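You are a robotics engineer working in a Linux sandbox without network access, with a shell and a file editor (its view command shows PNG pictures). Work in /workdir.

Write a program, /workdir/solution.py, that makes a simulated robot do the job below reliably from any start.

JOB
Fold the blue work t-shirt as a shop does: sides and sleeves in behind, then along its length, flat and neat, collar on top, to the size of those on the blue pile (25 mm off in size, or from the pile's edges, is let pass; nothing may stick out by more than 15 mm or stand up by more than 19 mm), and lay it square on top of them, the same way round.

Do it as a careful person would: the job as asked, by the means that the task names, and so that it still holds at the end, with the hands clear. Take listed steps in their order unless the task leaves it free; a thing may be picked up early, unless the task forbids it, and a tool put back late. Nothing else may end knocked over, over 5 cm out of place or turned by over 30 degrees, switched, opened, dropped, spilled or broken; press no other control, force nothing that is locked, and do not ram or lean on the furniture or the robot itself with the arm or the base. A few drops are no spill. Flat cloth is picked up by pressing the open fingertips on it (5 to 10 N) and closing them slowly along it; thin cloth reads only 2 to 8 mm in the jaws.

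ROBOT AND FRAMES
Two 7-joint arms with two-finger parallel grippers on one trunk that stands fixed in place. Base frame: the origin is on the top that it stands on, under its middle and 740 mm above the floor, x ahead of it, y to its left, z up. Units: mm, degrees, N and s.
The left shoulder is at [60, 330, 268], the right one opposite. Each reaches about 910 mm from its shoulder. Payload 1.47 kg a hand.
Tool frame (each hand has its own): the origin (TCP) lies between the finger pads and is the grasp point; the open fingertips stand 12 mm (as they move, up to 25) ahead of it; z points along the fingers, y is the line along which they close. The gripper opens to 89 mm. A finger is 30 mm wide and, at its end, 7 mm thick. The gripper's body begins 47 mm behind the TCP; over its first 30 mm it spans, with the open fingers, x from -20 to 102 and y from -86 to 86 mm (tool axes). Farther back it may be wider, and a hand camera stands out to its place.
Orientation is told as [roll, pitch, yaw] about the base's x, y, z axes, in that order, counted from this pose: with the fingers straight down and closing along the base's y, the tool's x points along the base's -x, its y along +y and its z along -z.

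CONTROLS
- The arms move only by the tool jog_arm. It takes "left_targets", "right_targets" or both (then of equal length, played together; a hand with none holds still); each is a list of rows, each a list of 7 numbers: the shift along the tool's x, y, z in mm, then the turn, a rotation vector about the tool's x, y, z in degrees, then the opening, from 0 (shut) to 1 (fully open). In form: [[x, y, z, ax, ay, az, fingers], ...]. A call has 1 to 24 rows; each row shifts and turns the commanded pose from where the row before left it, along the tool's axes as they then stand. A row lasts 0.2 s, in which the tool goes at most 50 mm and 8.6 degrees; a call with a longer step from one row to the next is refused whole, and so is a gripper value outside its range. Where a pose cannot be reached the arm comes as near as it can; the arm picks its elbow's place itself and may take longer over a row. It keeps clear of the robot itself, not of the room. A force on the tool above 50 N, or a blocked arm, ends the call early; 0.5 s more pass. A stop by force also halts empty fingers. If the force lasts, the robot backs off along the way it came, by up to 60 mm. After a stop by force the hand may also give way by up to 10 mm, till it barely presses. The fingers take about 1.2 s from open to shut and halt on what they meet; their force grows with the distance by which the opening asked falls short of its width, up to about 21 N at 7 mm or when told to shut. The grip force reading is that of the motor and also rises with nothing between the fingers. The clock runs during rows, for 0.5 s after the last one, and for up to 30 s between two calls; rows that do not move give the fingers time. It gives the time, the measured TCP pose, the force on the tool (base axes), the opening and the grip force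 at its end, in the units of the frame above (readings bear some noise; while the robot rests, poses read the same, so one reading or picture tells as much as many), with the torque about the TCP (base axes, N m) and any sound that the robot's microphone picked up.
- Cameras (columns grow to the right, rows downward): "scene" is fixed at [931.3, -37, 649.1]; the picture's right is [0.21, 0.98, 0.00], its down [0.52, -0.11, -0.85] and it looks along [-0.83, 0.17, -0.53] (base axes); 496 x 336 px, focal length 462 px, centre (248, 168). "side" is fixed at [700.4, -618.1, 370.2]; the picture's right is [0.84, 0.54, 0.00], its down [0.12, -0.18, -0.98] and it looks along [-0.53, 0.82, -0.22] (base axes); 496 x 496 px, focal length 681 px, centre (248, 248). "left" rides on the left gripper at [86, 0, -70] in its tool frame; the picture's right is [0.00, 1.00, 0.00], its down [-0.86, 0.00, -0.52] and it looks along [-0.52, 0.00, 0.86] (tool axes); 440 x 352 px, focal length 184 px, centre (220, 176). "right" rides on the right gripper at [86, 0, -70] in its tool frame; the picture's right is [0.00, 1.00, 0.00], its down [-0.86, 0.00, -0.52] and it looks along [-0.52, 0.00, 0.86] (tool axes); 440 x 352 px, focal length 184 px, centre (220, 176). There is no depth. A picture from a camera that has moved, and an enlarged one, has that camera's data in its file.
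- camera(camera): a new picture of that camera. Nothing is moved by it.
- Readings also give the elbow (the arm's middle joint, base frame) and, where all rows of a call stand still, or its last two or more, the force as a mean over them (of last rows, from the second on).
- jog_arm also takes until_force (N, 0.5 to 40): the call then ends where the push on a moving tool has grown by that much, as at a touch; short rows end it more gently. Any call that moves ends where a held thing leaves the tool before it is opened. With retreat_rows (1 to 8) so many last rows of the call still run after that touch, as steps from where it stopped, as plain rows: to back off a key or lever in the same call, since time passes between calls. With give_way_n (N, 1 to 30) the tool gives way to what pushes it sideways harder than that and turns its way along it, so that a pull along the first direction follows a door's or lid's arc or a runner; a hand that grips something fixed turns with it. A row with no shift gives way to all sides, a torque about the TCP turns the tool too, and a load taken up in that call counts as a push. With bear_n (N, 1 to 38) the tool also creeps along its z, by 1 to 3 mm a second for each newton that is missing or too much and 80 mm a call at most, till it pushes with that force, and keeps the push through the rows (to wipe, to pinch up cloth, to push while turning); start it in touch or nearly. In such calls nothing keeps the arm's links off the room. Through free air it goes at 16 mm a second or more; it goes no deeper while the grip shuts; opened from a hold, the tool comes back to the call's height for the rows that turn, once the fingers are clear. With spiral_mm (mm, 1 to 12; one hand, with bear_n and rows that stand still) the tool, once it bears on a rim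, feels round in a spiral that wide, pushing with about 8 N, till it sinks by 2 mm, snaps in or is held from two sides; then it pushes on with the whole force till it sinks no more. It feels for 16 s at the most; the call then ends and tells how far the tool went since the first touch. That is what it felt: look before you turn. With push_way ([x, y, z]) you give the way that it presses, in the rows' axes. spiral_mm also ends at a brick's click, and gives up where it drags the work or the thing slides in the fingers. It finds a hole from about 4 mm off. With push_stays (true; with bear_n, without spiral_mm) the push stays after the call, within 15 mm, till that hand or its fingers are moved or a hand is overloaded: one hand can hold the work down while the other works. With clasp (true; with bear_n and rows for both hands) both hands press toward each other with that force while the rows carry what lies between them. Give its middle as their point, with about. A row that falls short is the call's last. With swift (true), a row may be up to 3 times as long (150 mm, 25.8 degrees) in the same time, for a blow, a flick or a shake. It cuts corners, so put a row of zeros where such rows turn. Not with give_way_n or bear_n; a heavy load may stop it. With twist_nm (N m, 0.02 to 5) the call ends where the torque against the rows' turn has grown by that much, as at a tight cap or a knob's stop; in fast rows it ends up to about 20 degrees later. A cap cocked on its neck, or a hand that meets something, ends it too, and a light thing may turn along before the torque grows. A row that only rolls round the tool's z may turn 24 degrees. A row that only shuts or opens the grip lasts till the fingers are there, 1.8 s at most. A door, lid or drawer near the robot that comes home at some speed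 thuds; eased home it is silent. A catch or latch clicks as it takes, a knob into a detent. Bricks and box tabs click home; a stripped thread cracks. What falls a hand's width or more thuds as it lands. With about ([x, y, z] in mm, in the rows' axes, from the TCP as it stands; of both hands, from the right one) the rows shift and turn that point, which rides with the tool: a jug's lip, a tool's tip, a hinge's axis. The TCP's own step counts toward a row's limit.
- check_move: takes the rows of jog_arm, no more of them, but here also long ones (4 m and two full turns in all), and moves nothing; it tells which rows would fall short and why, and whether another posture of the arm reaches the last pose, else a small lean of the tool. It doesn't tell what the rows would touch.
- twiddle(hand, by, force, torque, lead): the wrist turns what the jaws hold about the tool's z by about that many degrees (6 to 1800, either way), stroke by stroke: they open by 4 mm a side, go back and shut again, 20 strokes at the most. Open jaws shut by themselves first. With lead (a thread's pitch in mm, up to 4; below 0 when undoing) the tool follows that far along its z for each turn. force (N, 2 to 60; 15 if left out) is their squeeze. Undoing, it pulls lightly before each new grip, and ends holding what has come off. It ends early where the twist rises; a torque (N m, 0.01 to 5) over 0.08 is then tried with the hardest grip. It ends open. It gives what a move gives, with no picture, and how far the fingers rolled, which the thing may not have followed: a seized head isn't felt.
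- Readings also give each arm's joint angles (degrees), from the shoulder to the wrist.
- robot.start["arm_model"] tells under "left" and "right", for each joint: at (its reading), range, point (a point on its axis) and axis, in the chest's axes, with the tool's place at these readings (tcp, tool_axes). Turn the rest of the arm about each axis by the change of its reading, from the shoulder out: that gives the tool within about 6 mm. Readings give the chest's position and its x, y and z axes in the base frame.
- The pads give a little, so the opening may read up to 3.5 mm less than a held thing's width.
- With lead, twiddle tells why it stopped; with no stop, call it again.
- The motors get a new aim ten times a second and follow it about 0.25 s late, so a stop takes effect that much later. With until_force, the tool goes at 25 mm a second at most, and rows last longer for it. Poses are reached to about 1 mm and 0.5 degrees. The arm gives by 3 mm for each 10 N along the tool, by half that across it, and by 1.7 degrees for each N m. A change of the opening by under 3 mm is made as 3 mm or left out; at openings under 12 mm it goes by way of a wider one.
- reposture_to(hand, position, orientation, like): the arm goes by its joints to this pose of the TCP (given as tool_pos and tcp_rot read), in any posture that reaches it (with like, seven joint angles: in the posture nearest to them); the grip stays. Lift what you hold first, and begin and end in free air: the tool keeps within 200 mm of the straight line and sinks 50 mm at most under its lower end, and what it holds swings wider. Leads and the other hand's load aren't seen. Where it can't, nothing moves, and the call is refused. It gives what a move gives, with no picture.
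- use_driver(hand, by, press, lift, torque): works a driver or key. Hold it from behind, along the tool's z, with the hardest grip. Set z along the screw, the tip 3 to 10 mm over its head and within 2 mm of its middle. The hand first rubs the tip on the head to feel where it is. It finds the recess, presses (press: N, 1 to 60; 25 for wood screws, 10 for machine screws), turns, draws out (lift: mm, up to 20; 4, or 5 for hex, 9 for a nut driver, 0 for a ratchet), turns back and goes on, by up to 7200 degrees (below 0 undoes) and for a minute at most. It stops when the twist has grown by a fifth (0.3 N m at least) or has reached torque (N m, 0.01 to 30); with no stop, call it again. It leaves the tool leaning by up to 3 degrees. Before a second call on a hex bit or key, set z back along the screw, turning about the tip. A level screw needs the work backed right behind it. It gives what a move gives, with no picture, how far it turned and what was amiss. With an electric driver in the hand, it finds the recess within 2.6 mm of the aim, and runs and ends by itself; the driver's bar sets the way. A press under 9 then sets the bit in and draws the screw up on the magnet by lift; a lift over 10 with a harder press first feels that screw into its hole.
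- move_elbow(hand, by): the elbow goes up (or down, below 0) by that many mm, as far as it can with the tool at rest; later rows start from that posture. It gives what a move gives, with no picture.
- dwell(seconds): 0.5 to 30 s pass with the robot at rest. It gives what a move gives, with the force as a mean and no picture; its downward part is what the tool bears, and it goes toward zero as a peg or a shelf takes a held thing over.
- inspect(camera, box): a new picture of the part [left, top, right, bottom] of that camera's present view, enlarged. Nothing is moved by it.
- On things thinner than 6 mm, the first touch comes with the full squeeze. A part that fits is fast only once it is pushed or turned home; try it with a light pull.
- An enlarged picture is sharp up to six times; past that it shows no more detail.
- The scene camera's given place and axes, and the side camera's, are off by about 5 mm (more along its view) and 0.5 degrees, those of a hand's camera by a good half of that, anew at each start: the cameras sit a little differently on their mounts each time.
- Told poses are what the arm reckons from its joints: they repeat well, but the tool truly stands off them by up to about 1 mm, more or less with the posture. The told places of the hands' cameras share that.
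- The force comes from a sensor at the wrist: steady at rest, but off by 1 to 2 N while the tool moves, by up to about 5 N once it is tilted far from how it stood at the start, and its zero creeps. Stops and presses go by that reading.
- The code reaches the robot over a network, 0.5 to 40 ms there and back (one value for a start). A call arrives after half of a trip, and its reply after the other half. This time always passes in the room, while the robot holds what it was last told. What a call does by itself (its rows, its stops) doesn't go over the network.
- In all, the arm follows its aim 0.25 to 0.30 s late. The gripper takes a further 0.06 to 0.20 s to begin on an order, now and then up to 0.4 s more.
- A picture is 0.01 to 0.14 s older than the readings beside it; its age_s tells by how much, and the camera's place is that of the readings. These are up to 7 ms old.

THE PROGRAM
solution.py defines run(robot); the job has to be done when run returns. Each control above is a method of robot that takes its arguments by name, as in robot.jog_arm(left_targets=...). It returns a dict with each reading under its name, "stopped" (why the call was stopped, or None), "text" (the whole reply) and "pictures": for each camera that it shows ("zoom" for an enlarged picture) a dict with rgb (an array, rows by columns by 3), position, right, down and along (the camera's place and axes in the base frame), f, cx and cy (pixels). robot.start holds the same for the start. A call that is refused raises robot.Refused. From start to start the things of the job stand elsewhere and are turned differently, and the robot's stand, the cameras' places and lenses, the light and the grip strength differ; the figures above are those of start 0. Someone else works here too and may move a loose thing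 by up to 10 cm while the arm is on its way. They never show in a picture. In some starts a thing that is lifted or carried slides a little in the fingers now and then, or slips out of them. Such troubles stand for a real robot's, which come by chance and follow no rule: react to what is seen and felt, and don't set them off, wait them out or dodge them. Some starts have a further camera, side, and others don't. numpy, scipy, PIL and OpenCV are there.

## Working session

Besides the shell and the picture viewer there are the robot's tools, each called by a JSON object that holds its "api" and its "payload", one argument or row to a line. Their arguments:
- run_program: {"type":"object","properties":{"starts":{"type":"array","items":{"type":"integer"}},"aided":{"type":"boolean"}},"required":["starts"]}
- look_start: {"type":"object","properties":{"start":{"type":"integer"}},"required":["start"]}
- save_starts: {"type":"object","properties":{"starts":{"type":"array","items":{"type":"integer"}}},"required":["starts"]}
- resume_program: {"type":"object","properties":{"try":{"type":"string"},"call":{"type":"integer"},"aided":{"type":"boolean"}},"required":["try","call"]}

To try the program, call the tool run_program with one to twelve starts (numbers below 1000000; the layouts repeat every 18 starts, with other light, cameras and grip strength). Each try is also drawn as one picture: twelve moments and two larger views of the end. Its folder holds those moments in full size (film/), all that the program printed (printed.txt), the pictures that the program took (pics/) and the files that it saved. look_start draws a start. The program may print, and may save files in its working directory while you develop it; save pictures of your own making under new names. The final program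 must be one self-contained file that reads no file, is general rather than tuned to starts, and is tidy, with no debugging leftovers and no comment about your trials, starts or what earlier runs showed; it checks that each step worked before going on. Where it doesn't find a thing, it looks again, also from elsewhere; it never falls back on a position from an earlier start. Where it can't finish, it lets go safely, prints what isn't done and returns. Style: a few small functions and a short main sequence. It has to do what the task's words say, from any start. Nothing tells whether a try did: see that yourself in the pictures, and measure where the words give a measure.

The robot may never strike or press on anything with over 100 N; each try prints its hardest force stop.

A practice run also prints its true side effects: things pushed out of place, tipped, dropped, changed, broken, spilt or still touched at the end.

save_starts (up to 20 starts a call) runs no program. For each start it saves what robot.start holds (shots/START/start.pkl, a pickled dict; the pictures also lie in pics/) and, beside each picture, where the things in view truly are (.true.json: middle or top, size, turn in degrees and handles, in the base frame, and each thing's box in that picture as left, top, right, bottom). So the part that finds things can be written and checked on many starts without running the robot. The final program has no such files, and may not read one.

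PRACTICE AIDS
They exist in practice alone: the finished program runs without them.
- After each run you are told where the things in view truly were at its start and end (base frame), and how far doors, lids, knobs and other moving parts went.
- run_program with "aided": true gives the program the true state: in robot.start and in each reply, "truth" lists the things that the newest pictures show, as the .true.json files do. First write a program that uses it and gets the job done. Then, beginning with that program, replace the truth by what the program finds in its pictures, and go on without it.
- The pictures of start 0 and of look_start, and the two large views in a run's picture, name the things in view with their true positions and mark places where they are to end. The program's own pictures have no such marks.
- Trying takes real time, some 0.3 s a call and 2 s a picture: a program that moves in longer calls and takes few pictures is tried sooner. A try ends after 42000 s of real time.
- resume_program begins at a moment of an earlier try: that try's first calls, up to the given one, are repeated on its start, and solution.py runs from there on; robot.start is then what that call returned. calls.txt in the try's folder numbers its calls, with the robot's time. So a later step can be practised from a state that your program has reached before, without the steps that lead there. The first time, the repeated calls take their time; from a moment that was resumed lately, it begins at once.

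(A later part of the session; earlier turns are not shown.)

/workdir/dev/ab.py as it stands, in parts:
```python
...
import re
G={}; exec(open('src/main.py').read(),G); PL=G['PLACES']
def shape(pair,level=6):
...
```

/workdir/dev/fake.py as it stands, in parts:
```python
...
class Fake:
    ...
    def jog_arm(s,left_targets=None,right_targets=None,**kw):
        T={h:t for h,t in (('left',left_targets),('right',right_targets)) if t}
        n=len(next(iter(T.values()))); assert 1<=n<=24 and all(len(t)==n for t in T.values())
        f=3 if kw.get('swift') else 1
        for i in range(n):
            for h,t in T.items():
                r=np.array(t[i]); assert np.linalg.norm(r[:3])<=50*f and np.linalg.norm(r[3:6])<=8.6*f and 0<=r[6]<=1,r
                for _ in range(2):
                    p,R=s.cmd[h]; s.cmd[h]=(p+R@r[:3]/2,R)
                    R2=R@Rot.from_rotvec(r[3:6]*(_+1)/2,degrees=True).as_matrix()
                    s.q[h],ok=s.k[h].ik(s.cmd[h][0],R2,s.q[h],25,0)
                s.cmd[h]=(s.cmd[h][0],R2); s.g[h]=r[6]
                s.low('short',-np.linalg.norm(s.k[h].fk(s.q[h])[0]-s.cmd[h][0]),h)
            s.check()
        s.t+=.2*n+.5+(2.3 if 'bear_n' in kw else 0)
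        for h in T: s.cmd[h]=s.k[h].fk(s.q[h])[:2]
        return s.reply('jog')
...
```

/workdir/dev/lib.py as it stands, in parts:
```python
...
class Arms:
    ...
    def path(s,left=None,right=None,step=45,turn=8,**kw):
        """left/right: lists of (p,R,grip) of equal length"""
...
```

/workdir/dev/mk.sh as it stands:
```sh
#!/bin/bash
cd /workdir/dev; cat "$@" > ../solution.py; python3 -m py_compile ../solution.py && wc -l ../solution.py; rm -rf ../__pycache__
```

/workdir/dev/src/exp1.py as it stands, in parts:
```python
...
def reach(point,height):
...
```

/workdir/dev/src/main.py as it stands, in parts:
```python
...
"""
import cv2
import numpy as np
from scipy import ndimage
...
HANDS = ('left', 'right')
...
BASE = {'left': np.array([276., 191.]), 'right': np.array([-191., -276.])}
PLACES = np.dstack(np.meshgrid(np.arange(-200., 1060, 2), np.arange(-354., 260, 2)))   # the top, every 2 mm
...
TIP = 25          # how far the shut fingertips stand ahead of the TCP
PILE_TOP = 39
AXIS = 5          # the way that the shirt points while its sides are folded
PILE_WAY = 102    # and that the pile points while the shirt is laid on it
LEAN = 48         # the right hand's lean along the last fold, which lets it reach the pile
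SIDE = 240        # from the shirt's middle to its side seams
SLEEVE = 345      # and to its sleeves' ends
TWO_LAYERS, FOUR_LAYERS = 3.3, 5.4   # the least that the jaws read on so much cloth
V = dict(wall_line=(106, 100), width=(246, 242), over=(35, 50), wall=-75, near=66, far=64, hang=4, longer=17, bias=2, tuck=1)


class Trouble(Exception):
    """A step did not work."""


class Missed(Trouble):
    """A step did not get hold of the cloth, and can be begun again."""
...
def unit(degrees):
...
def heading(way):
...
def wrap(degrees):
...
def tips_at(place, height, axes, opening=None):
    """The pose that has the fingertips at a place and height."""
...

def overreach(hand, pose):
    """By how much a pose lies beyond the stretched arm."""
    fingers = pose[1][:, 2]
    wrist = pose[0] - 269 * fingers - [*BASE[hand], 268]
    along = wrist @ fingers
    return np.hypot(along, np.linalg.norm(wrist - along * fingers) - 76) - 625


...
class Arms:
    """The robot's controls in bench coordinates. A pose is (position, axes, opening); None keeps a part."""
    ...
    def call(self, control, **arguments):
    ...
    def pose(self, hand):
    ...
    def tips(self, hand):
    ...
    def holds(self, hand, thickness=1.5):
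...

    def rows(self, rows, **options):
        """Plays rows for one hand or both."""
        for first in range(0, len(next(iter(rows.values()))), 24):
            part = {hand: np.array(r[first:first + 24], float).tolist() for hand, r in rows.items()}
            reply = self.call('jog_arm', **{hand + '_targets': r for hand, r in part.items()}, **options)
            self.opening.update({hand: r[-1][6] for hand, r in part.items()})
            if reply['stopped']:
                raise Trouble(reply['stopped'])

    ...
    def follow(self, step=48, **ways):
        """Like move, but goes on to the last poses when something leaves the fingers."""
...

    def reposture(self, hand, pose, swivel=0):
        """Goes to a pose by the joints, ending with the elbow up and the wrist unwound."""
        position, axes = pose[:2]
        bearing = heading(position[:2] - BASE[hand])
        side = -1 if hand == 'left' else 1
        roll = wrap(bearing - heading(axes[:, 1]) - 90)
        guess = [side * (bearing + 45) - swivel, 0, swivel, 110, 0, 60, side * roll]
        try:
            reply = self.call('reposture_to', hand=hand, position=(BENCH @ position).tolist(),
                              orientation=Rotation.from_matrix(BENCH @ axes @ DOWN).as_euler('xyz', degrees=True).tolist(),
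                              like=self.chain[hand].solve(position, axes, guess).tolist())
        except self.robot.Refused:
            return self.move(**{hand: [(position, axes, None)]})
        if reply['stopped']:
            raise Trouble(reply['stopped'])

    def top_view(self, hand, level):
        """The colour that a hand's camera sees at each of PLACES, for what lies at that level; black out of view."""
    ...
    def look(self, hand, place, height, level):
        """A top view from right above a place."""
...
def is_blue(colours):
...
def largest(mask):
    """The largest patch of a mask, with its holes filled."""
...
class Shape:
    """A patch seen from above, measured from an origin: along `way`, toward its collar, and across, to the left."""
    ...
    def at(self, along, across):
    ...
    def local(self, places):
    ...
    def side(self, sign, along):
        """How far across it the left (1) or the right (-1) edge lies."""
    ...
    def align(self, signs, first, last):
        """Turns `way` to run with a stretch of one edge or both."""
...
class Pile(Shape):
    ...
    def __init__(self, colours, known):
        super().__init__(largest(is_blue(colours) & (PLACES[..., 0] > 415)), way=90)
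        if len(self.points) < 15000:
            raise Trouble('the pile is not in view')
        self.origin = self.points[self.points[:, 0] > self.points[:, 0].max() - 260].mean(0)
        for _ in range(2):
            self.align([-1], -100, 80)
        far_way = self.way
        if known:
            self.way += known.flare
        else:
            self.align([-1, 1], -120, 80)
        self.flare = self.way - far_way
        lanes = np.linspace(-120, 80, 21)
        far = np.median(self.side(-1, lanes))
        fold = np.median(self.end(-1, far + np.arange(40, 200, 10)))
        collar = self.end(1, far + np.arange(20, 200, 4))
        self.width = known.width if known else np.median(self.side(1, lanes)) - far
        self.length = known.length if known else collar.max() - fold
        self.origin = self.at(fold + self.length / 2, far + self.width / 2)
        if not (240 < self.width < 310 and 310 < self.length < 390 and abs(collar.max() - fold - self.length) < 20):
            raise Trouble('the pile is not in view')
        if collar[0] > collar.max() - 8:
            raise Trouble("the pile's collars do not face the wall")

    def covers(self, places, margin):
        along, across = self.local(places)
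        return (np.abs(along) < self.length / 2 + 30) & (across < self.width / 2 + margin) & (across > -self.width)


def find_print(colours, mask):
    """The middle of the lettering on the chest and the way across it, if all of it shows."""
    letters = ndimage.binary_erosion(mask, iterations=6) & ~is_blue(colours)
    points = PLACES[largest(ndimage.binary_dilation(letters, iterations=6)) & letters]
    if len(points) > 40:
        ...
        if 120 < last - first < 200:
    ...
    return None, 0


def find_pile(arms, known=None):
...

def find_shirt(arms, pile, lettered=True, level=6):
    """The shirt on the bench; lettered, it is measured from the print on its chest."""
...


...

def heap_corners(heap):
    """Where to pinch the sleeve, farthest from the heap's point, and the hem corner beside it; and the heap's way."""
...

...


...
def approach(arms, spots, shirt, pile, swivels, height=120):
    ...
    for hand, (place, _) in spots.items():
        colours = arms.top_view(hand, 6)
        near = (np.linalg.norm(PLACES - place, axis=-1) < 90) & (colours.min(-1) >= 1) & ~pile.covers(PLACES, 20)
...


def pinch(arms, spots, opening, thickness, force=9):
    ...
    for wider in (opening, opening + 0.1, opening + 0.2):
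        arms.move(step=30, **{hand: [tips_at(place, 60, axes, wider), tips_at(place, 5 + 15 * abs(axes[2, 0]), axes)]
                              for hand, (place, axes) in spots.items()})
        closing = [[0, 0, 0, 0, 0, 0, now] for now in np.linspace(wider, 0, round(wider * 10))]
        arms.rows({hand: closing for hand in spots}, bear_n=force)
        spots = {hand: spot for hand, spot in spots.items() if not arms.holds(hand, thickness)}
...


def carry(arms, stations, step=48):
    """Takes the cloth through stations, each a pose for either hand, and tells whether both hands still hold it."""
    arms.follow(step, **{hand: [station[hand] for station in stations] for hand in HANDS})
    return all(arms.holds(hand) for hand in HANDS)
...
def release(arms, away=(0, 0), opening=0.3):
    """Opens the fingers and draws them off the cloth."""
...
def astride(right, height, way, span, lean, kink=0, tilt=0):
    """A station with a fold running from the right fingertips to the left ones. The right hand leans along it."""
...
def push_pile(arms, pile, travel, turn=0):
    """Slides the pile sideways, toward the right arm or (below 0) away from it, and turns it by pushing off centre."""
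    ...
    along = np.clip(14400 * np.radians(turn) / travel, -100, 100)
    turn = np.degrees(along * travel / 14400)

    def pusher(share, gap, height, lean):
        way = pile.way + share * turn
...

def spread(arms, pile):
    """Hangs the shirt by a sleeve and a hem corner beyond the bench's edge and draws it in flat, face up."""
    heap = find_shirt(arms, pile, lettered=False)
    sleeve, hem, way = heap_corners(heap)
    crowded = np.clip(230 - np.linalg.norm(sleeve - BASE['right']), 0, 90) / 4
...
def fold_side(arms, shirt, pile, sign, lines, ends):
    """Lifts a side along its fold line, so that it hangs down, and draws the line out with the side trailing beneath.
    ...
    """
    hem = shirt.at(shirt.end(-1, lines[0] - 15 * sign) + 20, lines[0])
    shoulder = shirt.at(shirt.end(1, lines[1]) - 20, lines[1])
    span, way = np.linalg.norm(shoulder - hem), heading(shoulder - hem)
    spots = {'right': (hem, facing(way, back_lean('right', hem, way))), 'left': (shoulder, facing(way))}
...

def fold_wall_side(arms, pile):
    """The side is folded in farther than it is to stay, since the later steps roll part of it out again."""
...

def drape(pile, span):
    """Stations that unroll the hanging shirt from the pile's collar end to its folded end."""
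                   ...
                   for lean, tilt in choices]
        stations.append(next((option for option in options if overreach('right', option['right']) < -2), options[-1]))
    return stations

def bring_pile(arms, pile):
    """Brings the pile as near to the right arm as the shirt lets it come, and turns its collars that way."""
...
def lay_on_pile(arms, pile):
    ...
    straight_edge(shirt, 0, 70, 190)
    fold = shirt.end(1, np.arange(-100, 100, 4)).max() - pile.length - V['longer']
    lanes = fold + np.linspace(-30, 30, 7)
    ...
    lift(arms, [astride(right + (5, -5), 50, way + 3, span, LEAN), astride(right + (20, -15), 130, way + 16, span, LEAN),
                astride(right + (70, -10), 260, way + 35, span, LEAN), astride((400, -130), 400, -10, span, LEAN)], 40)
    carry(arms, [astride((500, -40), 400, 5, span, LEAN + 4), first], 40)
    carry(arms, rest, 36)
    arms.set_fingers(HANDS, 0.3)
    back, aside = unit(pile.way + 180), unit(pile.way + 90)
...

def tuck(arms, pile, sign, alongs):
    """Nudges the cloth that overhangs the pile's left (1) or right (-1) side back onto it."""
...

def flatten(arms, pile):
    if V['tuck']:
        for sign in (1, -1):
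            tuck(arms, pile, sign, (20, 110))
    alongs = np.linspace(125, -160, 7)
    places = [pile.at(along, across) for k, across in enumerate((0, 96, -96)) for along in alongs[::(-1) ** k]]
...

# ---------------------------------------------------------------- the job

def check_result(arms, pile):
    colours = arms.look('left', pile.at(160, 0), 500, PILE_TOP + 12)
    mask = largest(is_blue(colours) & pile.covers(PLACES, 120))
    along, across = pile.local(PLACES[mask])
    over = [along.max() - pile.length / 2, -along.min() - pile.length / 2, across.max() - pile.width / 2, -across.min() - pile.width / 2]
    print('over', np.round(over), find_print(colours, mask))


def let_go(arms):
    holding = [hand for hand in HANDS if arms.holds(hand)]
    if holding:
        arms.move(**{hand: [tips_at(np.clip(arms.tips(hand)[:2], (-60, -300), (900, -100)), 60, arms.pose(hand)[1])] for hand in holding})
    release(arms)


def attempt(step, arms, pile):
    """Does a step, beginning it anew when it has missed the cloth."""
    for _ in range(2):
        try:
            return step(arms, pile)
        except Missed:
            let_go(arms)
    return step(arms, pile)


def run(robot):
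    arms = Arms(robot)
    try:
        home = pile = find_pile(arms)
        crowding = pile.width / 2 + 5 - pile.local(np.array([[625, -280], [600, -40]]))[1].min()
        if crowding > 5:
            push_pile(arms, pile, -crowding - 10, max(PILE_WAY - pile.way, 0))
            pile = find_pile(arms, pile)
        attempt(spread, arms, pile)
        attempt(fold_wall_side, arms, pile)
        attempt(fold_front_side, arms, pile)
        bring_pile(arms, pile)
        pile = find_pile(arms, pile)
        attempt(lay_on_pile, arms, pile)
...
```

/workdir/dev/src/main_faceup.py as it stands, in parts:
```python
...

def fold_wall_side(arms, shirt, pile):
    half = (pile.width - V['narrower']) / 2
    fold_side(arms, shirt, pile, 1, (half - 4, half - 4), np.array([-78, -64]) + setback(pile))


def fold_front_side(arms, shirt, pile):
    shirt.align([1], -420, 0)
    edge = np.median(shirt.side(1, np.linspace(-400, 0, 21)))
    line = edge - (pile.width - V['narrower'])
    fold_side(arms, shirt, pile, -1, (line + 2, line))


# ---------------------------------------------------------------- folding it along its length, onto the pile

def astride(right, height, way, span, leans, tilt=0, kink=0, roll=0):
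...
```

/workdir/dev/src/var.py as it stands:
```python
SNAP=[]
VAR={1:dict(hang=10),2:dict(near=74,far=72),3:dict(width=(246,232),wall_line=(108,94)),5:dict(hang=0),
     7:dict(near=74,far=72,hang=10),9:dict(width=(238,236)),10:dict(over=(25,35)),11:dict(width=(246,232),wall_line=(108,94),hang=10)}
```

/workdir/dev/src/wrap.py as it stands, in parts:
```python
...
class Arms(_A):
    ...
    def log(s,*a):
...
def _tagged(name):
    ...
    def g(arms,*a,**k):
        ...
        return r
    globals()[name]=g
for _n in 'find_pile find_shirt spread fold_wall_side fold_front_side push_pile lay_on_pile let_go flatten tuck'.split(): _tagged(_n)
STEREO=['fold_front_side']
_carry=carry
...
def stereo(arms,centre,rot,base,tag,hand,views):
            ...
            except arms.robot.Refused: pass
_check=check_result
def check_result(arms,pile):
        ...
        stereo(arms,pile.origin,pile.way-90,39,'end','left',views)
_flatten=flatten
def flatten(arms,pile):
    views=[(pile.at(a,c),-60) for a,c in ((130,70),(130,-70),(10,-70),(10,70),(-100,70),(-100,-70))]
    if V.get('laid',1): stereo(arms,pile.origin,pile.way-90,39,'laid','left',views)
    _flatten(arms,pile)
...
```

```bash
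cd /workdir/dev; python3 - <<'EOF'
s=open('src/main_024.py').read()
def sub(a,b,new):
    """replace from marker a up to (not including) marker b"""
    global s
    i=s.index(a); j=s.index(b,i) if b else len(s)
    s=s[:i]+new+s[j:]
def rep(a,b,n=1):
    global s
    assert s.count(a)>=1,a
    s=s.replace(a,b) if n==0 else s.replace(a,b,n)
rep('import cv2\n','from contextlib import suppress\n\nimport cv2\n')
sub('PILE_TOP = 39','class Trouble','''PILE_TOP = 39
CLOTH_TOP = 8
LEAN = 48         # the right hand's lean along the last fold, which lets it reach the pile
SIDE = 240        # from the shirt's middle to its side seams
SLEEVE = 345      # and to its sleeves' ends
TWO_LAYERS, FOUR_LAYERS = 3.25, 5.4   # the least that the jaws read on so much cloth
V = dict(wall_line=(106, 100), width=(248, 250), over=(35, 50), near=66, far=64, hang=2, longer=17, bias=0, inset=(20, 20))


''')
sub('def overreach','def overreach','''def apart(pose, other):
    """How far two poses are from each other, with a degree counted as a millimetre."""
    return np.linalg.norm(pose[0] - other[0]) + np.degrees(Rotation.from_matrix(pose[1].T @ other[1]).magnitude())


def waypoints(now, ways, step):
    """Each hand's straight way through its poses, cut into rows that the hands play together."""
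    paths = {hand: [now[hand]] for hand in ways}
    for goals in zip(*ways.values()):
        legs = {}
        for hand, goal in zip(ways, goals):
            first = paths[hand][-1]
            position, axes, opening = [old if new is None else new for old, new in zip(first, goal)]
            legs[hand] = first, position - first[0], Rotation.from_matrix(first[1].T @ axes).as_rotvec(True), opening
        count = max(max(1, np.linalg.norm(shift) / step, np.linalg.norm(turn) / 8.4) for _, shift, turn, _ in legs.values())
        for hand, ((position, axes, opening), shift, turn, final) in legs.items():
            paths[hand] += [(position + share * shift, axes @ Rotation.from_rotvec(share * turn, True).as_matrix(),
                             np.interp(share, [0, 1], [opening, final]))
                            for share in np.linspace(0, 1, int(np.ceil(count - 1e-6)) + 1)[1:]]
    return paths


def rows_along(path):
    return [[*(axes.T @ (goal[0] - position)), *Rotation.from_matrix(axes.T @ goal[1]).as_rotvec(True), goal[2]]
            for (position, axes, _), goal in zip(path, path[1:])]


''')
sub('    def rows(self','    def reposture','''    def play(self, rows, **options):
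        """Plays rows for one hand or both, and tells whether they ran to their end."""
        reply = self.call('jog_arm', **{hand + '_targets': np.array(rows[hand], float).tolist() for hand in rows}, **options)
        self.opening.update({hand: rows[hand][-1][6] for hand in rows})
        if reply['stopped'] and 'left the tool' not in reply['stopped']:
            raise Trouble(reply['stopped'])
        return not reply['stopped'] and 'short by' not in reply['text']

    def move(self, step=48, **ways):
        """Takes the hands through their lists of poses together, passing by any that are just out of reach."""
        while any(ways.values()):
            paths = waypoints({hand: self.pose(hand) for hand in ways}, ways, step)
            played = min(24, len(next(iter(paths.values()))) - 1)
            if not self.play({hand: rows_along(path[:played + 1]) for hand, path in paths.items()}):
                misses = [max(apart(self.pose(hand), paths[hand][row + 1]) for hand in ways) for row in range(played)]
                if min(misses) > 45:
                    raise Missed('a hand cannot get to where it is needed')
                played = 1 + int(np.argmin(misses))
            ways = {hand: path[played + 1:] for hand, path in paths.items()}

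    def set_fingers(self, hands, opening):
        self.play({hand: [[0, 0, 0, 0, 0, 0, opening]] for hand in hands})

''')
rep('arms.rows(','arms.play(',0); rep('arms.follow(','arms.move(',0)
rep("""        self.origin = self.at(fold + self.length / 2, far + self.width / 2)
""","""        self.origin = self.at(fold + self.length / 2, far + self.width / 2)
        self.pushed = known.pushed if known else np.zeros(2)   # how far the robot has slid and turned it
""")
sub('def find_print','def find_print','''    def askew(self):
        """The turn that sets it broadside to the right arm."""
        return heading(self.origin - BASE['right']) + 88 - self.way


''')
rep("(across > -self.width)\n\n\n    def askew","(across > -self.width)\n\n    def askew")
sub('def find_shirt','def heap_corners','''def is_heap(shirt):
    return np.ptp(shirt.points, axis=0).max() < 630


def find_shirt(arms, pile):
    """The shirt on the bench. Unless it is a heap, it is measured from its print and along its edge on the wall's side."""
    for shift in ((0, 0), (50, 25), (-30, -25)):
        collar_end = arms.look('left', np.add((560, 80), shift), 440, CLOTH_TOP)
        hem_end = arms.look('right', np.add((200, -295), shift), 440, CLOTH_TOP)
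        colours = np.where(PLACES[..., :1] > 310, collar_end, hem_end)
        mask = largest(is_blue(colours) & ~pile.covers(PLACES, 8))
        shirt = Shape(mask, *find_print(colours, mask))
        if mask.sum() > 15000 and is_heap(shirt):
            return shirt
        if shirt.origin is not None and shirt.end(-1, 0) < -440:
            for _ in range(2):
                shirt.align([1], -400, 0 if shirt.side(1, -280) < 180 else -160)
            return shirt
    raise Trouble('the shirt is not seen as a heap, nor lying open with its print up')


''')
rep("arms.top_view(hand, 6)","arms.top_view(hand, CLOTH_TOP)")
rep("""    turn = np.degrees(along * travel / 14400)
""","""    turn = np.degrees(along * travel / 14400)
    pile.pushed += travel, turn
""")
sub('def spread','    sleeve, hem, way','''def crowding(pile):
    """How far the pile reaches into the room that the open shirt needs."""
    return pile.width / 2 + 5 - pile.local(np.array([[625, -280], [600, -40]]))[1].min()


def make_room(arms, _, pile):
    push_pile(arms, pile, -crowding(pile) - 10, max(pile.askew(), 0))


def spread(arms, heap, pile):
    """Hangs the shirt by a sleeve and a hem corner beyond the bench's edge and draws it in flat, face up."""
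''')
rep("""    hem = shirt.at(shirt.end(-1, lines[0] - 15 * sign) + 20, lines[0])
    shoulder = shirt.at(shirt.end(1, lines[1]) - 20, lines[1])
""","""    hems = [shirt.at(shirt.end(-1, lines[0] - 15 * sign) + inset, lines[0]) for inset in range(V['inset'][0], 120, 5)]
    hem = next((hem for hem in hems if np.linalg.norm(hem - BASE['right']) > 120), hems[-1])
    shoulder = shirt.at(shirt.end(1, lines[1]) - V['inset'][1], lines[1])
""")
sub('def fold_wall_side','def drape','''def fold_wall_side(arms, shirt, pile):
    """The side is folded in farther than it is to stay, since the later steps roll part of it out again."""
    end = np.array([-105 + V['inset'][0], -75])
    fold_side(arms, shirt, pile, 1, np.array(V['wall_line']), lambda *_: np.array([end, end + 600 * unit(5)]))


def fold_front_side(arms, shirt, pile):
    """The strip is left along the bench's edge, with its collar short of where the pile is to come."""
    edges = [np.median(shirt.side(1, np.linspace(*stretch, 15))) for stretch in ((-400, -100), (40, 110))]
    shift = np.outer(V['over'], unit(shirt.way - 90)) - (np.clip(shirt.points[:, 0].max() - 572, 0, 25), 0)
    fold_side(arms, shirt, pile, -1, edges - np.array(V['width']), lambda *ends: np.maximum(ends + shift, (-92, -342)))


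''')
rep("option['right']) < -2)","option['right']) < -5)")
sub('def bring_pile','    fold = shirt.end(1','''def room(shirt, pile):
    """How much nearer to the right arm the shirt lets the pile come."""
    along, across = pile.local(shirt.points)
    gaps = across - pile.width / 2 - np.radians(pile.askew()) * along
    return gaps[np.abs(along) < pile.length / 2 + 20].min(initial=150) - 12


def bring_pile(arms, shirt, pile):
    push_pile(arms, pile, room(shirt, pile), pile.askew())


def lay_on_pile(arms, shirt, pile):
    """Lifts the strip across its middle, so that both halves hang down, and drapes it onto the pile."""
''')
rep("""LEAN), astride((400, -130), 400, -10, span, LEAN)], 40)
    carry(arms, [astride((500, -40), 400, 5, span, LEAN + 4), first], 40)
""","""LEAN), astride((400, -130), 400, -10, span, LEAN)], 40)
    if not carry(arms, [astride((500, -40), 400, 5, span, LEAN + 4), first], 40):
        raise Trouble('the shirt slipped out of the fingers on its way to the pile')
""")
sub('def tuck','    alongs = np.linspace(125','def flatten(arms, pile):\n')
sub('# ---------------------------------------------------------------- the job',None,'''# ---------------------------------------------------------------- the job

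def next_step(shirt, pile):
    """What has to be done next, by how the shirt and the pile lie."""
    if is_heap(shirt):
        return make_room if crowding(pile) > 5 else spread
    lanes = np.linspace(-400, 100, 26)
    wall, front = shirt.side(1, lanes), shirt.side(-1, lanes)
    if np.median(wall) > 180:
        return fold_wall_side
    if wall.min() < 60 or wall.max() > 180:
        raise Trouble("the shirt's side toward the wall is not folded straight")
    if np.percentile(wall - front, 90) > 297:
        return fold_front_side
    return bring_pile if room(shirt, pile) > 12 else lay_on_pile


def let_go(arms):
    """Puts down what the hands hold and takes them clear."""
    with suppress(Trouble):
        arms.move(**{hand: [tips_at(np.clip(arms.tips(hand)[:2], (-60, -300), (900, -100)), 70, arms.pose(hand)[1])]
                     for hand in HANDS if arms.holds(hand)})
    release(arms)


def fold_and_lay(arms):
    """Looks and does the next step, till the shirt is on the pile. A step that has not worked comes up again."""
    pile, tried = None, []
    while True:
        pile = find_pile(arms, pile)
        shirt = find_shirt(arms, pile)
        step = next_step(shirt, pile)
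        tried.append(step)
        if tried.count(step) > 3:
            raise Trouble(f'the step {step.__name__} does not succeed')
        try:
            step(arms, shirt, pile)
            if step is lay_on_pile:
                return pile
        except Missed:
            let_go(arms)


def see_stack(arms, pile):
    """The outline of the pile with the shirt on it, along and across the pile, and the middle and way of the print."""
    colours = arms.look('left', pile.at(120, 0), 500, PILE_TOP + 12)
    mask = largest(is_blue(colours) & pile.covers(PLACES, 250))
    if mask.sum() < 15000:
        raise Trouble('the pile is not in view')
    return np.array(pile.local(PLACES[mask])), *find_print(colours, mask)


def put_pile_back(arms, pile, outline):
    """Undoes the robot's own pushes, as far as they matter."""
    travel, turn = -pile.pushed
    if abs(travel) > 25:
        push_pile(arms, pile, travel, turn)
        if abs(see_stack(arms, pile)[0][1].mean() - outline[1].mean() - travel) > 35:
            raise Trouble('the pile is not back in its place')


def run(robot):
    arms = Arms(robot)
    try:
        pile = fold_and_lay(arms)
        flatten(arms, pile)
        outline, middle, way = see_stack(arms, pile)
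        overhang = (np.abs(outline).max(1) - (pile.length / 2, pile.width / 2)).max()
        if overhang > 25:
            print(f"Not done: the shirt overhangs the pile's edge by {overhang:.0f} mm")
        if middle is None or pile.local(middle)[0] < -40 or abs(wrap(2 * (way - pile.way))) > 30:
            print('Not done: the shirt does not lie face up and square with the pile')
        put_pile_back(arms, pile, outline)
    except (Trouble, robot.Refused) as trouble:
        print('Not done:', trouble)
        with suppress(Trouble, robot.Refused):
            let_go(arms)
''')
open('src/main.py','w').write(s)

w=open('src/wrap.py').read()
w=w.replace("lay_on_pile let_go flatten tuck'","lay_on_pile let_go flatten see_stack'")
w=w.replace("    globals()[name]=g\n","    g.__name__=name; globals()[name]=g\n")
i=w.index('_check=check_result'); j=w.index('_flatten=flatten')
w=w[:i]+'''_back=put_pile_back
def put_pile_back(arms,pile,outline):
    arms.log('OUTLINE',outline.min(1).round(),outline.max(1).round(),'pushed',pile.pushed.round())
    t,a=-pile.pushed*(abs(pile.pushed[0])>25)
    try: return _back(arms,pile,outline)
    finally:
        pile.origin=pile.origin+t*unit(pile.way+90+a/2); pile.way+=a
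        views=[(pile.at(a,c),-60) for a,c in ((130,70),(130,-70),(10,-70),(10,70),(-100,70),(-100,-70))]
        stereo(arms,pile.origin,pile.way-90,39,'end','left',views)
_next=next_step
def next_step(shirt,pile):
    r=_next(shirt,pile)
    if not is_heap(shirt):
        al=np.array([-440,-300,-170,-60,40,110])
        _arms.log('SHIRT',shirt.origin.round(),round(shirt.way,1),'W',shirt.side(1,al).round(),'F',shirt.side(-1,al).round(),'umax',shirt.points[:,0].max(),'room',round(room(shirt,pile)),r.__name__)
    return r
'''+w[j:]
w=w.replace("V.get('laid',1)","V.get('laid',0)").replace("STEREO=['fold_front_side']","STEREO=[]")
open('src/wrap.py','w').write(w)
open('src/var.py','w').write("""SNAP=[]
VAR={13:dict(inset=(45,45)),15:dict(inset=(45,45)),17:dict(inset=(70,45)),2:dict(inset=(45,20)),4:dict(inset=(45,45))}
""")
EOF
./mk.sh src/main.py src/wrap.py src/var.py; sed -i "s/s.g\[h\]=r\[6\]/s.g[h]=r[6]/" fake.py; time python3 fake2.py 1 0 2 2>&1 | cut -c1-260
```

```text
804 ../solution.py
start 0
   # PILE [699. -65.] -0.0 274 350
   # LAYOUT 0 {'wall_line': (106, 100), 'width': (248, 250), 'over': (35, 50), 'near': 66, 'far': 64, 'hang': 2, 'longer': 17, 'bias': 0, 'inset': (20, 20)}
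   # PUSH [-78.  11.]
   # PILE [776.9 -57. ] 11.5 274 350
 31  51.0 spread     l[449, 86, 130] q[-24, -34, 3, 163, 9, 67, 4] r[-59, -77, 131] q[60, -44, 37, 163, 33, 66, 25] !pole 32 r body
 32  53.2 find_pile  l[760, 96, 396] q[-48, -5, 0, 101, 31, 78, -83] r[-59, -77, 131] q[60, -44, 37, 163, 33, 66, 25] !pole 32 r body
   # PILE [776.9 -57. ] 11.5 274 350
 34  55.4 find_shirt l[550, 116, 336] q[-55, -47, 0, 143, 31, 82, -89] r[-59, -77, 131] q[60, -44, 37, 163, 33, 66, 25] !pole 32 r body
   # SHIRT [ 408. -223.] 8.1 W [229. 229. 229. 312. 315. 200.] F [ -70.  -90. -108. -124. -138. -148.] umax 602.0 room 56 fold_wall_side
   # PILE [776.9 -57. ] 11.5 274 350
   # SHIRT [ 394. -132.] 6.1 W [115. 115. 113. 116. 115. 115.] F [-176. -191. -205. -217. -227. -194.] umax 586.0 room 49 fold_front_side
   # PILE [776.9 -57. ] 11.5 274 350
   # SHIRT [ 406. -180.] 4.4 W [128. 127. 127. 129. 129. 130.] F [-129. -134. -138. -138. -140. -143.] umax 596.0 room 45 bring_pile
   # PUSH [45. -1.]
   # PILE [732.8 -66.1] 10.6 274 350
   # SHIRT [ 406. -180.] 4.4 W [128. 127. 127. 129. 129. 130.] F [-129. -134. -138. -138. -140. -143.] umax 596.0 room 0 lay_on_pile
   # DRAPE span 136 [(71, -7), (64, -8), (48, -6), (48, -14), (48, -8), (50, -7)]
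Not done: the shirt does not lie face up and square with the pile
   # OUTLINE [-166. -133.] [174. 135.] pushed [-33.  11.]
   # PUSH [ 33. -11.]
195 {'wall': (76, 'elb', 'spread'), 'back': (-45, 'up', 'fold_wall_side'), 'self': (23, 'r wri-sho', 'fold_front_side'), 'pole': (32, 'r body', 'spread'), 'lim': (2, 'r J4', 'fold_wall_side'), 'short': (0, 'left', 'stereo'), 'arms': (43, 'Lsho-Rf2', 'lay_on_pi
start 2
   # PILE [ 784.6 -116. ] 2.1 275 351
   # LAYOUT 2 {'wall_line': (106, 100), 'width': (248, 250), 'over': (35, 50), 'near': 66, 'far': 64, 'hang': 2, 'longer': 17, 'bias': 0, 'inset': (45, 20)}
 20  36.8 spread     l[449, 86, 130] q[-24, -34, 3, 163, 9, 67, 4] r[-59, -77, 131] q[64, -42, 33, 163, 30, 64, 28] !pole 32 r body
 21  39.0 find_pile  l[760, 96, 396] q[-48, -5, 0, 101, 31, 78, -83] r[-59, -77, 131] q[64, -42, 33, 163, 30, 64, 28] !pole 32 r body
   # PILE [ 784.6 -116. ] 2.1 275 351
 23  41.2 find_shirt l[550, 116, 336] q[-55, -47, 0, 143, 31, 82, -89] r[-59, -77, 131] q[64, -42, 33, 163, 30, 64, 28] !pole 32 r body
   # SHIRT [ 408. -223.] 8.1 W [229. 229. 229. 312. 319. 200.] F [ -70.  -90. -108. -124. -138. -148.] umax 602.0 room 53 fold_wall_side
 35  59.0 fold_wall_side l[525, -15, 31] q[-39, -4, 33, 161, 63, 21, -16] r[-58, -75, 32] q[89, -17, 14, 172, 16, 27, 45] !pole 31 r body
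 36  60.1 fold_wall_side l[525, -3, 124] q[-43, -29, 28, 162, 47, 45, -1] r[-56, -75, 127] q[88, -38, 12, 166, 12, 55, 46] !pole 30 r body
 37  62.3 find_pile  l[760, 96, 396] q[-48, -5, 0, 101, 31, 78, -83] r[-56, -75, 127] q[88, -38, 12, 166, 12, 55, 46] !pole 30 r body
   # PILE [ 784.6 -116. ] 2.1 275 351
 39  64.5 find_shirt l[550, 116, 336] q[-55, -47, 0, 143, 31, 82, -89] r[-56, -75, 127] q[88, -38, 12, 166, 12, 55, 46] !pole 30 r body
   # SHIRT [ 419. -133.] 6.0 W [115. 115. 113. 116. 116. 114.] F [-176. -191. -205. -216. -227. -196.] umax 610.0 room 29 fold_front_side
   # PILE [ 784.6 -116. ] 2.1 275 351
   # SHIRT [ 431. -180.] 4.5 W [131. 130. 128. 129. 129. 129.] F [-128. -133. -135. -138. -140. -142.] umax 620.0 room 21 bring_pile
   # PUSH [21.  5.]
   # PILE [ 763.6 -117.7] 6.9 275 351
   # SHIRT [ 431. -180.] 4.5 W [131. 130. 128. 129. 129. 129.] F [-128. -133. -135. -138. -140. -142.] umax 620.0 room -1 lay_on_pile
   # DRAPE span 136 [(79, 4), (77, -5), (56, -6), (54, -6), (60, -5), (79, 11)]
 79 125.2 lay_on_pile l[842, -265, 106] q[15, 57, -33, 61, 19, 57, 41] r[676, -271, 69] q[53, 99, -56, 31, 6, -23, 54] !short -17 right
Not done: the shirt does not lie face up and square with the pile
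   # OUTLINE [-166. -134.] [175. 135.] pushed [21.  5.]
172 {'wall': (74, 'up', 'spread'), 'back': (-45, 'up', 'fold_wall_side'), 'arms': (25, 'Lbody-Rf2', 'spread'), 'self': (35, 'r wri-col', 'fold_wall_side'), 'pole': (30, 'r body', 'fold_wall_side'), 'lim': (2, 'r J4', 'fold_wall_side'), 'short': (-17, 'right', 
real	0m9.387s
user	0m8.721s
sys	0m0.686s
```

```bash
cd /workdir/dev; python3 - <<'EOF'
s=open('src/main.py').read()
s=s.replace("option['right']) < -5)","option['right']) < -3)")
s=s.replace("range(V['inset'][0], 120, 5)","range(V['inset'][0] if sign < 0 else 20, 120, 5)").replace("[-105 + V['inset'][0], -75]","[-85, -75]")
open('src/main.py','w').write(s)
EOF
./mk.sh src/main.py src/wrap.py src/var.py; python3 fake2.py 0 0 1 2 3 4 5 12 13 14 15 16 17 2>&1 | cut -c1-330 | grep -v "face up"
```

```text
804 ../solution.py
start 0
195 {'wall': (76, 'elb', 'spread'), 'back': (-45, 'up', 'fold_wall_side'), 'self': (23, 'r wri-sho', 'fold_front_side'), 'pole': (32, 'r body', 'spread'), 'lim': (2, 'r J4', 'fold_wall_side'), 'short': (0, 'left', 'stereo'), 'arms': (43, 'Lsho-Rf2', 'lay_on_pile')}
start 1
180 {'wall': (76, 'elb', 'spread'), 'back': (-45, 'up', 'fold_wall_side'), 'arms': (20, 'Lbody-Rf2', 'spread'), 'self': (23, 'r wri-sho', 'fold_front_side'), 'pole': (32, 'r body', 'spread'), 'lim': (2, 'r J4', 'fold_wall_side'), 'short': (0, 'left', 'stereo')}
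start 2
181 {'wall': (74, 'up', 'spread'), 'back': (-45, 'up', 'fold_wall_side'), 'arms': (25, 'Lbody-Rf2', 'spread'), 'self': (34, 'r wri-col', 'fold_wall_side'), 'pole': (32, 'r body', 'spread'), 'lim': (2, 'r J4', 'fold_wall_side'), 'short': (0, 'left', 'stereo')}
start 3
181 {'wall': (56, 'up', 'spread'), 'back': (-45, 'up', 'fold_wall_side'), 'arms': (41, 'Lfing-Rcam', 'spread'), 'self': (23, 'r wri-sho', 'fold_front_side'), 'pole': (32, 'r body', 'spread'), 'lim': (2, 'r J4', 'fold_wall_side'), 'short': (0, 'left', 'stereo')}
start 4
184 {'wall': (61, 'up', 'spread'), 'back': (-45, 'up', 'fold_wall_side'), 'arms': (32, 'Lbody-Rf2', 'spread'), 'self': (32, 'r wri-col', 'fold_wall_side'), 'pole': (27, 'l wri', 'spread'), 'lim': (2, 'r J4', 'fold_wall_side'), 'short': (0, 'left', 'stereo')}
start 5
196 {'wall': (51, 'elb', 'push_pile'), 'back': (-45, 'up', 'fold_wall_side'), 'arms': (44, 'Lsho-Rf2', 'lay_on_pile'), 'self': (23, 'r wri-sho', 'fold_front_side'), 'pole': (32, 'l wri', 'spread'), 'lim': (2, 'r J4', 'fold_wall_side'), 'short': (0, 'left', 'stereo')}
start 12
196 {'wall': (61, 'up', 'spread'), 'back': (-45, 'up', 'fold_wall_side'), 'arms': (26, 'Lbody-Rf2', 'spread'), 'self': (23, 'r wri-sho', 'fold_front_side'), 'pole': (32, 'r body', 'spread'), 'lim': (2, 'r J4', 'fold_wall_side'), 'short': (0, 'left', 'stereo')}
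start 13
182 {'wall': (60, 'up', 'spread'), 'back': (-45, 'up', 'fold_wall_side'), 'arms': (22, 'Lbody-Rf2', 'spread'), 'self': (32, 'r wri-col', 'fold_wall_side'), 'pole': (32, 'r body', 'spread'), 'lim': (2, 'r J4', 'fold_wall_side'), 'short': (0, 'left', 'stereo')}
start 14
180 {'wall': (76, 'elb', 'spread'), 'back': (-45, 'up', 'fold_wall_side'), 'arms': (31, 'Lbody-Rf2', 'spread'), 'self': (23, 'r wri-sho', 'fold_front_side'), 'pole': (32, 'r body', 'spread'), 'lim': (2, 'r J4', 'fold_wall_side'), 'short': (0, 'left', 'stereo')}
start 15
181 {'wall': (73, 'up', 'spread'), 'back': (-45, 'up', 'fold_wall_side'), 'arms': (36, 'Lbody-Rf2', 'spread'), 'self': (32, 'r wri-col', 'fold_wall_side'), 'pole': (32, 'r body', 'spread'), 'lim': (2, 'r J4', 'fold_wall_side'), 'short': (0, 'left', 'stereo')}
start 16
195 {'wall': (76, 'up', 'spread'), 'back': (-45, 'up', 'fold_wall_side'), 'self': (23, 'r wri-sho', 'fold_front_side'), 'pole': (32, 'r body', 'spread'), 'lim': (2, 'r J4', 'fold_wall_side'), 'short': (0, 'left', 'stereo'), 'arms': (42, 'Lsho-Rf2', 'lay_on_pile')}
start 17
180 {'wall': (61, 'elb', 'push_pile'), 'back': (-45, 'up', 'fold_wall_side'), 'arms': (43, 'Lbody-Rf2', 'spread'), 'self': (34, 'r wri-col', 'fold_wall_side'), 'pole': (32, 'r body', 'spread'), 'lim': (2, 'r J4', 'fold_wall_side'), 'short': (0, 'left', 'stereo')}
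```

{"api": "run_program", "payload": {
  "starts": [210,211,212,213,214,215,216,217,218,219,220,221],
  "aided": true
}}

```text
start 210: the program ran to its end; ended at 244 s after 126 calls; force stops 0; side effects: none; picture: runs/025_start210/film.png
truly, at the start (base frame, mm): blue work t-shirt middle [285.0, 129.0, 17.0], its own corners (two of the hem, then the upper outer ends) [[261.0, -74.0, 2.0], [306.0, 104.0, 6.0], [307.0, 22.0, 1.0], [88.0, -69.0, 3.0]], the middle of its top edge [84.0, 146.0, 6.0], 29% lying open; folded blue t-shirt middle [637.0, 475.0, 29.0], turned 33.0 degrees; folded blue t-shirt middle [631.0, 474.0, 9.0], turned 31.0 degrees
truly, at the end (base frame, mm): blue work t-shirt middle [653.0, 457.0, 51.0], its own corners (two of the hem, then the upper outer ends) [[545.0, 515.0, 41.0], [718.0, 590.0, 54.0], [559.0, 483.0, 60.0], [604.0, 560.0, 40.0]], the middle of its top edge [578.0, 622.0, 43.0], 29% lying open; folded blue t-shirt middle [646.0, 469.0, 29.0], turned 33.0 degrees; folded blue t-shirt middle [644.0, 471.0, 9.0], turned 31.0 degrees

start 211: the program ran to its end; ended at 217 s after 112 calls; force stops 0; side effects: none; picture: runs/025_start211/film.png
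truly, at the start (base frame, mm): blue work t-shirt middle [286.0, 141.0, 17.0], its own corners (two of the hem, then the upper outer ends) [[286.0, -64.0, 2.0], [311.0, 118.0, 6.0], [321.0, 37.0, 1.0], [113.0, -78.0, 3.0]], the middle of its top edge [85.0, 135.0, 6.0], 29% lying open; folded blue t-shirt middle [594.0, 529.0, 29.0], turned 43.0 degrees; folded blue t-shirt middle [589.0, 532.0, 9.0], turned 41.0 degrees
truly, at the end (base frame, mm): blue work t-shirt middle [612.0, 529.0, 51.0], its own corners (two of the hem, then the upper outer ends) [[509.0, 605.0, 44.0], [638.0, 702.0, 37.0], [547.0, 534.0, 57.0], [535.0, 638.0, 40.0]], the middle of its top edge [485.0, 660.0, 41.0], 29% lying open; folded blue t-shirt middle [597.0, 532.0, 29.0], turned 48.0 degrees; folded blue t-shirt middle [594.0, 538.0, 9.0], turned 44.0 degrees
Not done: the shirt overhangs the pile's edge by 33 mm

start 212: the program ran to its end; ended at 228 s after 115 calls; force stops 0; side effects: none; picture: runs/025_start212/film.png
truly, at the start (base frame, mm): blue work t-shirt middle [322.0, 87.0, 17.0], its own corners (two of the hem, then the upper outer ends) [[314.0, -117.0, 2.0], [345.0, 64.0, 6.0], [352.0, -17.0, 1.0], [140.0, -125.0, 3.0]], the middle of its top edge [121.0, 89.0, 6.0], 29% lying open; folded blue t-shirt middle [616.0, 482.0, 29.0], turned 47.0 degrees; folded blue t-shirt middle [608.0, 481.0, 9.0], turned 45.0 degrees
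truly, at the end (base frame, mm): blue work t-shirt middle [613.0, 467.0, 52.0], its own corners (two of the hem, then the upper outer ends) [[494.0, 529.0, 43.0], [605.0, 606.0, 52.0], [532.0, 472.0, 53.0], [528.0, 560.0, 42.0]], the middle of its top edge [489.0, 594.0, 41.0], 27% lying open; folded blue t-shirt middle [615.0, 473.0, 29.0], turned 49.0 degrees; folded blue t-shirt middle [610.0, 474.0, 9.0], turned 46.0 degrees

start 213: the program ran to its end; ended at 233 s after 118 calls; force stops 0; side effects: none; picture: runs/025_start213/film.png
truly, at the start (base frame, mm): blue work t-shirt middle [320.0, 94.0, 17.0], its own corners (two of the hem, then the upper outer ends) [[307.0, -110.0, 2.0], [343.0, 70.0, 6.0], [348.0, -12.0, 1.0], [133.0, -114.0, 3.0]], the middle of its top edge [119.0, 101.0, 6.0], 29% lying open; folded blue t-shirt middle [587.0, 511.0, 29.0], turned 46.0 degrees; folded blue t-shirt middle [581.0, 512.0, 9.0], turned 43.0 degrees
truly, at the end (base frame, mm): blue work t-shirt middle [617.0, 519.0, 52.0], its own corners (two of the hem, then the upper outer ends) [[503.0, 590.0, 41.0], [595.0, 670.0, 48.0], [531.0, 521.0, 61.0], [543.0, 582.0, 45.0]], the middle of its top edge [496.0, 639.0, 41.0], 26% lying open; folded blue t-shirt middle [594.0, 521.0, 29.0], turned 49.0 degrees; folded blue t-shirt middle [591.0, 524.0, 9.0], turned 45.0 degrees

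start 214: the program ran to its end; ended at 250 s after 123 calls; force stops 0; side effects: none; picture: runs/025_start214/film.png
truly, at the start (base frame, mm): blue work t-shirt middle [278.0, 27.0, 17.0], its own corners (two of the hem, then the upper outer ends) [[257.0, -177.0, 2.0], [300.0, 2.0, 6.0], [302.0, -80.0, 1.0], [83.0, -173.0, 3.0]], the middle of its top edge [78.0, 42.0, 6.0], 29% lying open; folded blue t-shirt middle [534.0, 442.0, 29.0], turned 61.0 degrees; folded blue t-shirt middle [529.0, 438.0, 9.0], turned 58.0 degrees
truly, at the end (base frame, mm): blue work t-shirt middle [555.0, 433.0, 51.0], its own corners (two of the hem, then the upper outer ends) [[442.0, 445.0, 41.0], [488.0, 603.0, 42.0], [490.0, 432.0, 65.0], [431.0, 475.0, 40.0]], the middle of its top edge [394.0, 519.0, 41.0], 29% lying open; folded blue t-shirt middle [534.0, 446.0, 29.0], turned 66.0 degrees; folded blue t-shirt middle [538.0, 453.0, 9.0], turned 65.0 degrees

start 215: the program ran to its end; ended at 237 s after 115 calls; force stops 0; side effects: none; picture: runs/025_start215/film.png
truly, at the start (base frame, mm): blue work t-shirt middle [314.0, 119.0, 17.0], its own corners (two of the hem, then the upper outer ends) [[270.0, -81.0, 2.0], [333.0, 92.0, 6.0], [325.0, 11.0, 1.0], [98.0, -58.0, 3.0]], the middle of its top edge [116.0, 156.0, 6.0], 29% lying open; folded blue t-shirt middle [570.0, 518.0, 29.0], turned 45.0 degrees; folded blue t-shirt middle [564.0, 520.0, 9.0], turned 43.0 degrees
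truly, at the end (base frame, mm): blue work t-shirt middle [575.0, 500.0, 51.0], its own corners (two of the hem, then the upper outer ends) [[451.0, 532.0, 41.0], [528.0, 631.0, 44.0], [490.0, 533.0, 50.0], [509.0, 604.0, 40.0]], the middle of its top edge [450.0, 629.0, 41.0], 29% lying open; folded blue t-shirt middle [568.0, 516.0, 29.0], turned 49.0 degrees; folded blue t-shirt middle [563.0, 516.0, 9.0], turned 45.0 degrees

start 216: the program ran to its end; ended at 218 s after 116 calls; force stops 0; side effects: none; picture: runs/025_start216/film.png
truly, at the start (base frame, mm): blue work t-shirt middle [260.0, -3.0, 17.0], its own corners (two of the hem, then the upper outer ends) [[237.0, -206.0, 2.0], [282.0, -28.0, 6.0], [282.0, -110.0, 1.0], [63.0, -201.0, 3.0]], the middle of its top edge [60.0, 14.0, 6.0], 29% lying open; folded blue t-shirt middle [540.0, 449.0, 29.0], turned 45.0 degrees; folded blue t-shirt middle [535.0, 451.0, 9.0], turned 42.0 degrees
truly, at the end (base frame, mm): blue work t-shirt middle [565.0, 445.0, 51.0], its own corners (two of the hem, then the upper outer ends) [[430.0, 462.0, 48.0], [539.0, 621.0, 43.0], [492.0, 416.0, 56.0], [457.0, 483.0, 49.0]], the middle of its top edge [425.0, 556.0, 41.0], 28% lying open; folded blue t-shirt middle [557.0, 454.0, 29.0], turned 58.0 degrees; folded blue t-shirt middle [552.0, 454.0, 9.0], turned 55.0 degrees

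start 217: the program ran to its end; ended at 224 s after 115 calls; force stops 0; side effects: none; picture: runs/025_start217/film.png
truly, at the start (base frame, mm): blue work t-shirt middle [319.0, 78.0, 17.0], its own corners (two of the hem, then the upper outer ends) [[328.0, -126.0, 2.0], [344.0, 57.0, 6.0], [358.0, -23.0, 1.0], [155.0, -148.0, 3.0]], the middle of its top edge [118.0, 64.0, 6.0], 29% lying open; folded blue t-shirt middle [604.0, 485.0, 29.0], turned 54.0 degrees
truly, at the end (base frame, mm): blue work t-shirt middle [618.0, 473.0, 51.0], its own corners (two of the hem, then the upper outer ends) [[471.0, 500.0, 42.0], [559.0, 636.0, 45.0], [542.0, 466.0, 63.0], [528.0, 550.0, 46.0]], the middle of its top edge [494.0, 595.0, 41.0], 28% lying open; folded blue t-shirt middle [604.0, 480.0, 29.0], turned 55.0 degrees; folded blue t-shirt middle [597.0, 477.0, 9.0], turned 52.0 degrees

start 218: the program ran to its end; ended at 228 s after 112 calls; force stops 0; side effects: none; picture: runs/025_start218/film.png
truly, at the start (base frame, mm): blue work t-shirt middle [302.0, 102.0, 17.0], its own corners (two of the hem, then the upper outer ends) [[306.0, -102.0, 2.0], [327.0, 81.0, 6.0], [339.0, 0.0, 1.0], [133.0, -120.0, 3.0]], the middle of its top edge [102.0, 93.0, 6.0], 29% lying open; folded blue t-shirt middle [636.0, 474.0, 29.0], turned 47.0 degrees; folded blue t-shirt middle [628.0, 473.0, 9.0], turned 45.0 degrees
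truly, at the end (base frame, mm): blue work t-shirt middle [654.0, 471.0, 51.0], its own corners (two of the hem, then the upper outer ends) [[565.0, 528.0, 47.0], [661.0, 655.0, 35.0], [576.0, 520.0, 59.0], [553.0, 522.0, 50.0]], the middle of its top edge [514.0, 577.0, 41.0], 29% lying open; folded blue t-shirt middle [639.0, 476.0, 29.0], turned 49.0 degrees; folded blue t-shirt middle [635.0, 479.0, 9.0], turned 46.0 degrees
Not done: the shirt overhangs the pile's edge by 35 mm

start 219: the program ran to its end; ended at 230 s after 115 calls; force stops 0; side effects: none; picture: runs/025_start219/film.png
truly, at the start (base frame, mm): blue work t-shirt middle [309.0, 124.0, 17.0], its own corners (two of the hem, then the upper outer ends) [[254.0, -73.0, 2.0], [326.0, 96.0, 6.0], [314.0, 15.0, 1.0], [83.0, -41.0, 3.0]], the middle of its top edge [113.0, 172.0, 6.0], 29% lying open; folded blue t-shirt middle [635.0, 492.0, 29.0], turned 47.0 degrees; folded blue t-shirt middle [628.0, 491.0, 9.0], turned 45.0 degrees
truly, at the end (base frame, mm): blue work t-shirt middle [632.0, 468.0, 51.0], its own corners (two of the hem, then the upper outer ends) [[514.0, 500.0, 44.0], [614.0, 625.0, 45.0], [539.0, 489.0, 63.0], [550.0, 558.0, 45.0]], the middle of its top edge [512.0, 600.0, 41.0], 28% lying open; folded blue t-shirt middle [630.0, 483.0, 29.0], turned 47.0 degrees; folded blue t-shirt middle [628.0, 487.0, 9.0], turned 45.0 degrees
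Not done: the shirt overhangs the pile's edge by 29 mm

start 220: the program ran to its end; ended at 218 s after 116 calls; force stops 0; side effects: none; picture: runs/025_start220/film.png
truly, at the start (base frame, mm): blue work t-shirt middle [275.0, 92.0, 17.0], its own corners (two of the hem, then the upper outer ends) [[248.0, -110.0, 2.0], [297.0, 67.0, 6.0], [296.0, -15.0, 1.0], [74.0, -101.0, 3.0]], the middle of its top edge [75.0, 114.0, 6.0], 29% lying open; folded blue t-shirt middle [573.0, 436.0, 29.0], turned 48.0 degrees; folded blue t-shirt middle [566.0, 434.0, 9.0], turned 45.0 degrees
truly, at the end (base frame, mm): blue work t-shirt middle [585.0, 435.0, 51.0], its own corners (two of the hem, then the upper outer ends) [[457.0, 471.0, 45.0], [550.0, 567.0, 56.0], [498.0, 427.0, 55.0], [479.0, 492.0, 43.0]], the middle of its top edge [436.0, 545.0, 41.0], 29% lying open; folded blue t-shirt middle [576.0, 436.0, 29.0], turned 56.0 degrees; folded blue t-shirt middle [570.0, 435.0, 9.0], turned 54.0 degrees

start 221: the program ran to its end; ended at 249 s after 129 calls; force stops 0; side effects: none; picture: runs/025_start221/film.png
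truly, at the start (base frame, mm): blue work t-shirt middle [304.0, 94.0, 17.0], its own corners (two of the hem, then the upper outer ends) [[249.0, -103.0, 2.0], [322.0, 66.0, 6.0], [310.0, -15.0, 1.0], [78.0, -70.0, 3.0]], the middle of its top edge [109.0, 143.0, 6.0], 30% lying open; folded blue t-shirt middle [578.0, 531.0, 29.0], turned 36.0 degrees; folded blue t-shirt middle [574.0, 532.0, 9.0], turned 34.0 degrees
truly, at the end (base frame, mm): blue work t-shirt middle [594.0, 501.0, 51.0], its own corners (two of the hem, then the upper outer ends) [[482.0, 585.0, 43.0], [579.0, 652.0, 44.0], [506.0, 532.0, 59.0], [529.0, 608.0, 52.0]], the middle of its top edge [489.0, 632.0, 43.0], 27% lying open; folded blue t-shirt middle [585.0, 511.0, 29.0], turned 38.0 degrees; folded blue t-shirt middle [588.0, 520.0, 9.0], turned 36.0 degrees
```

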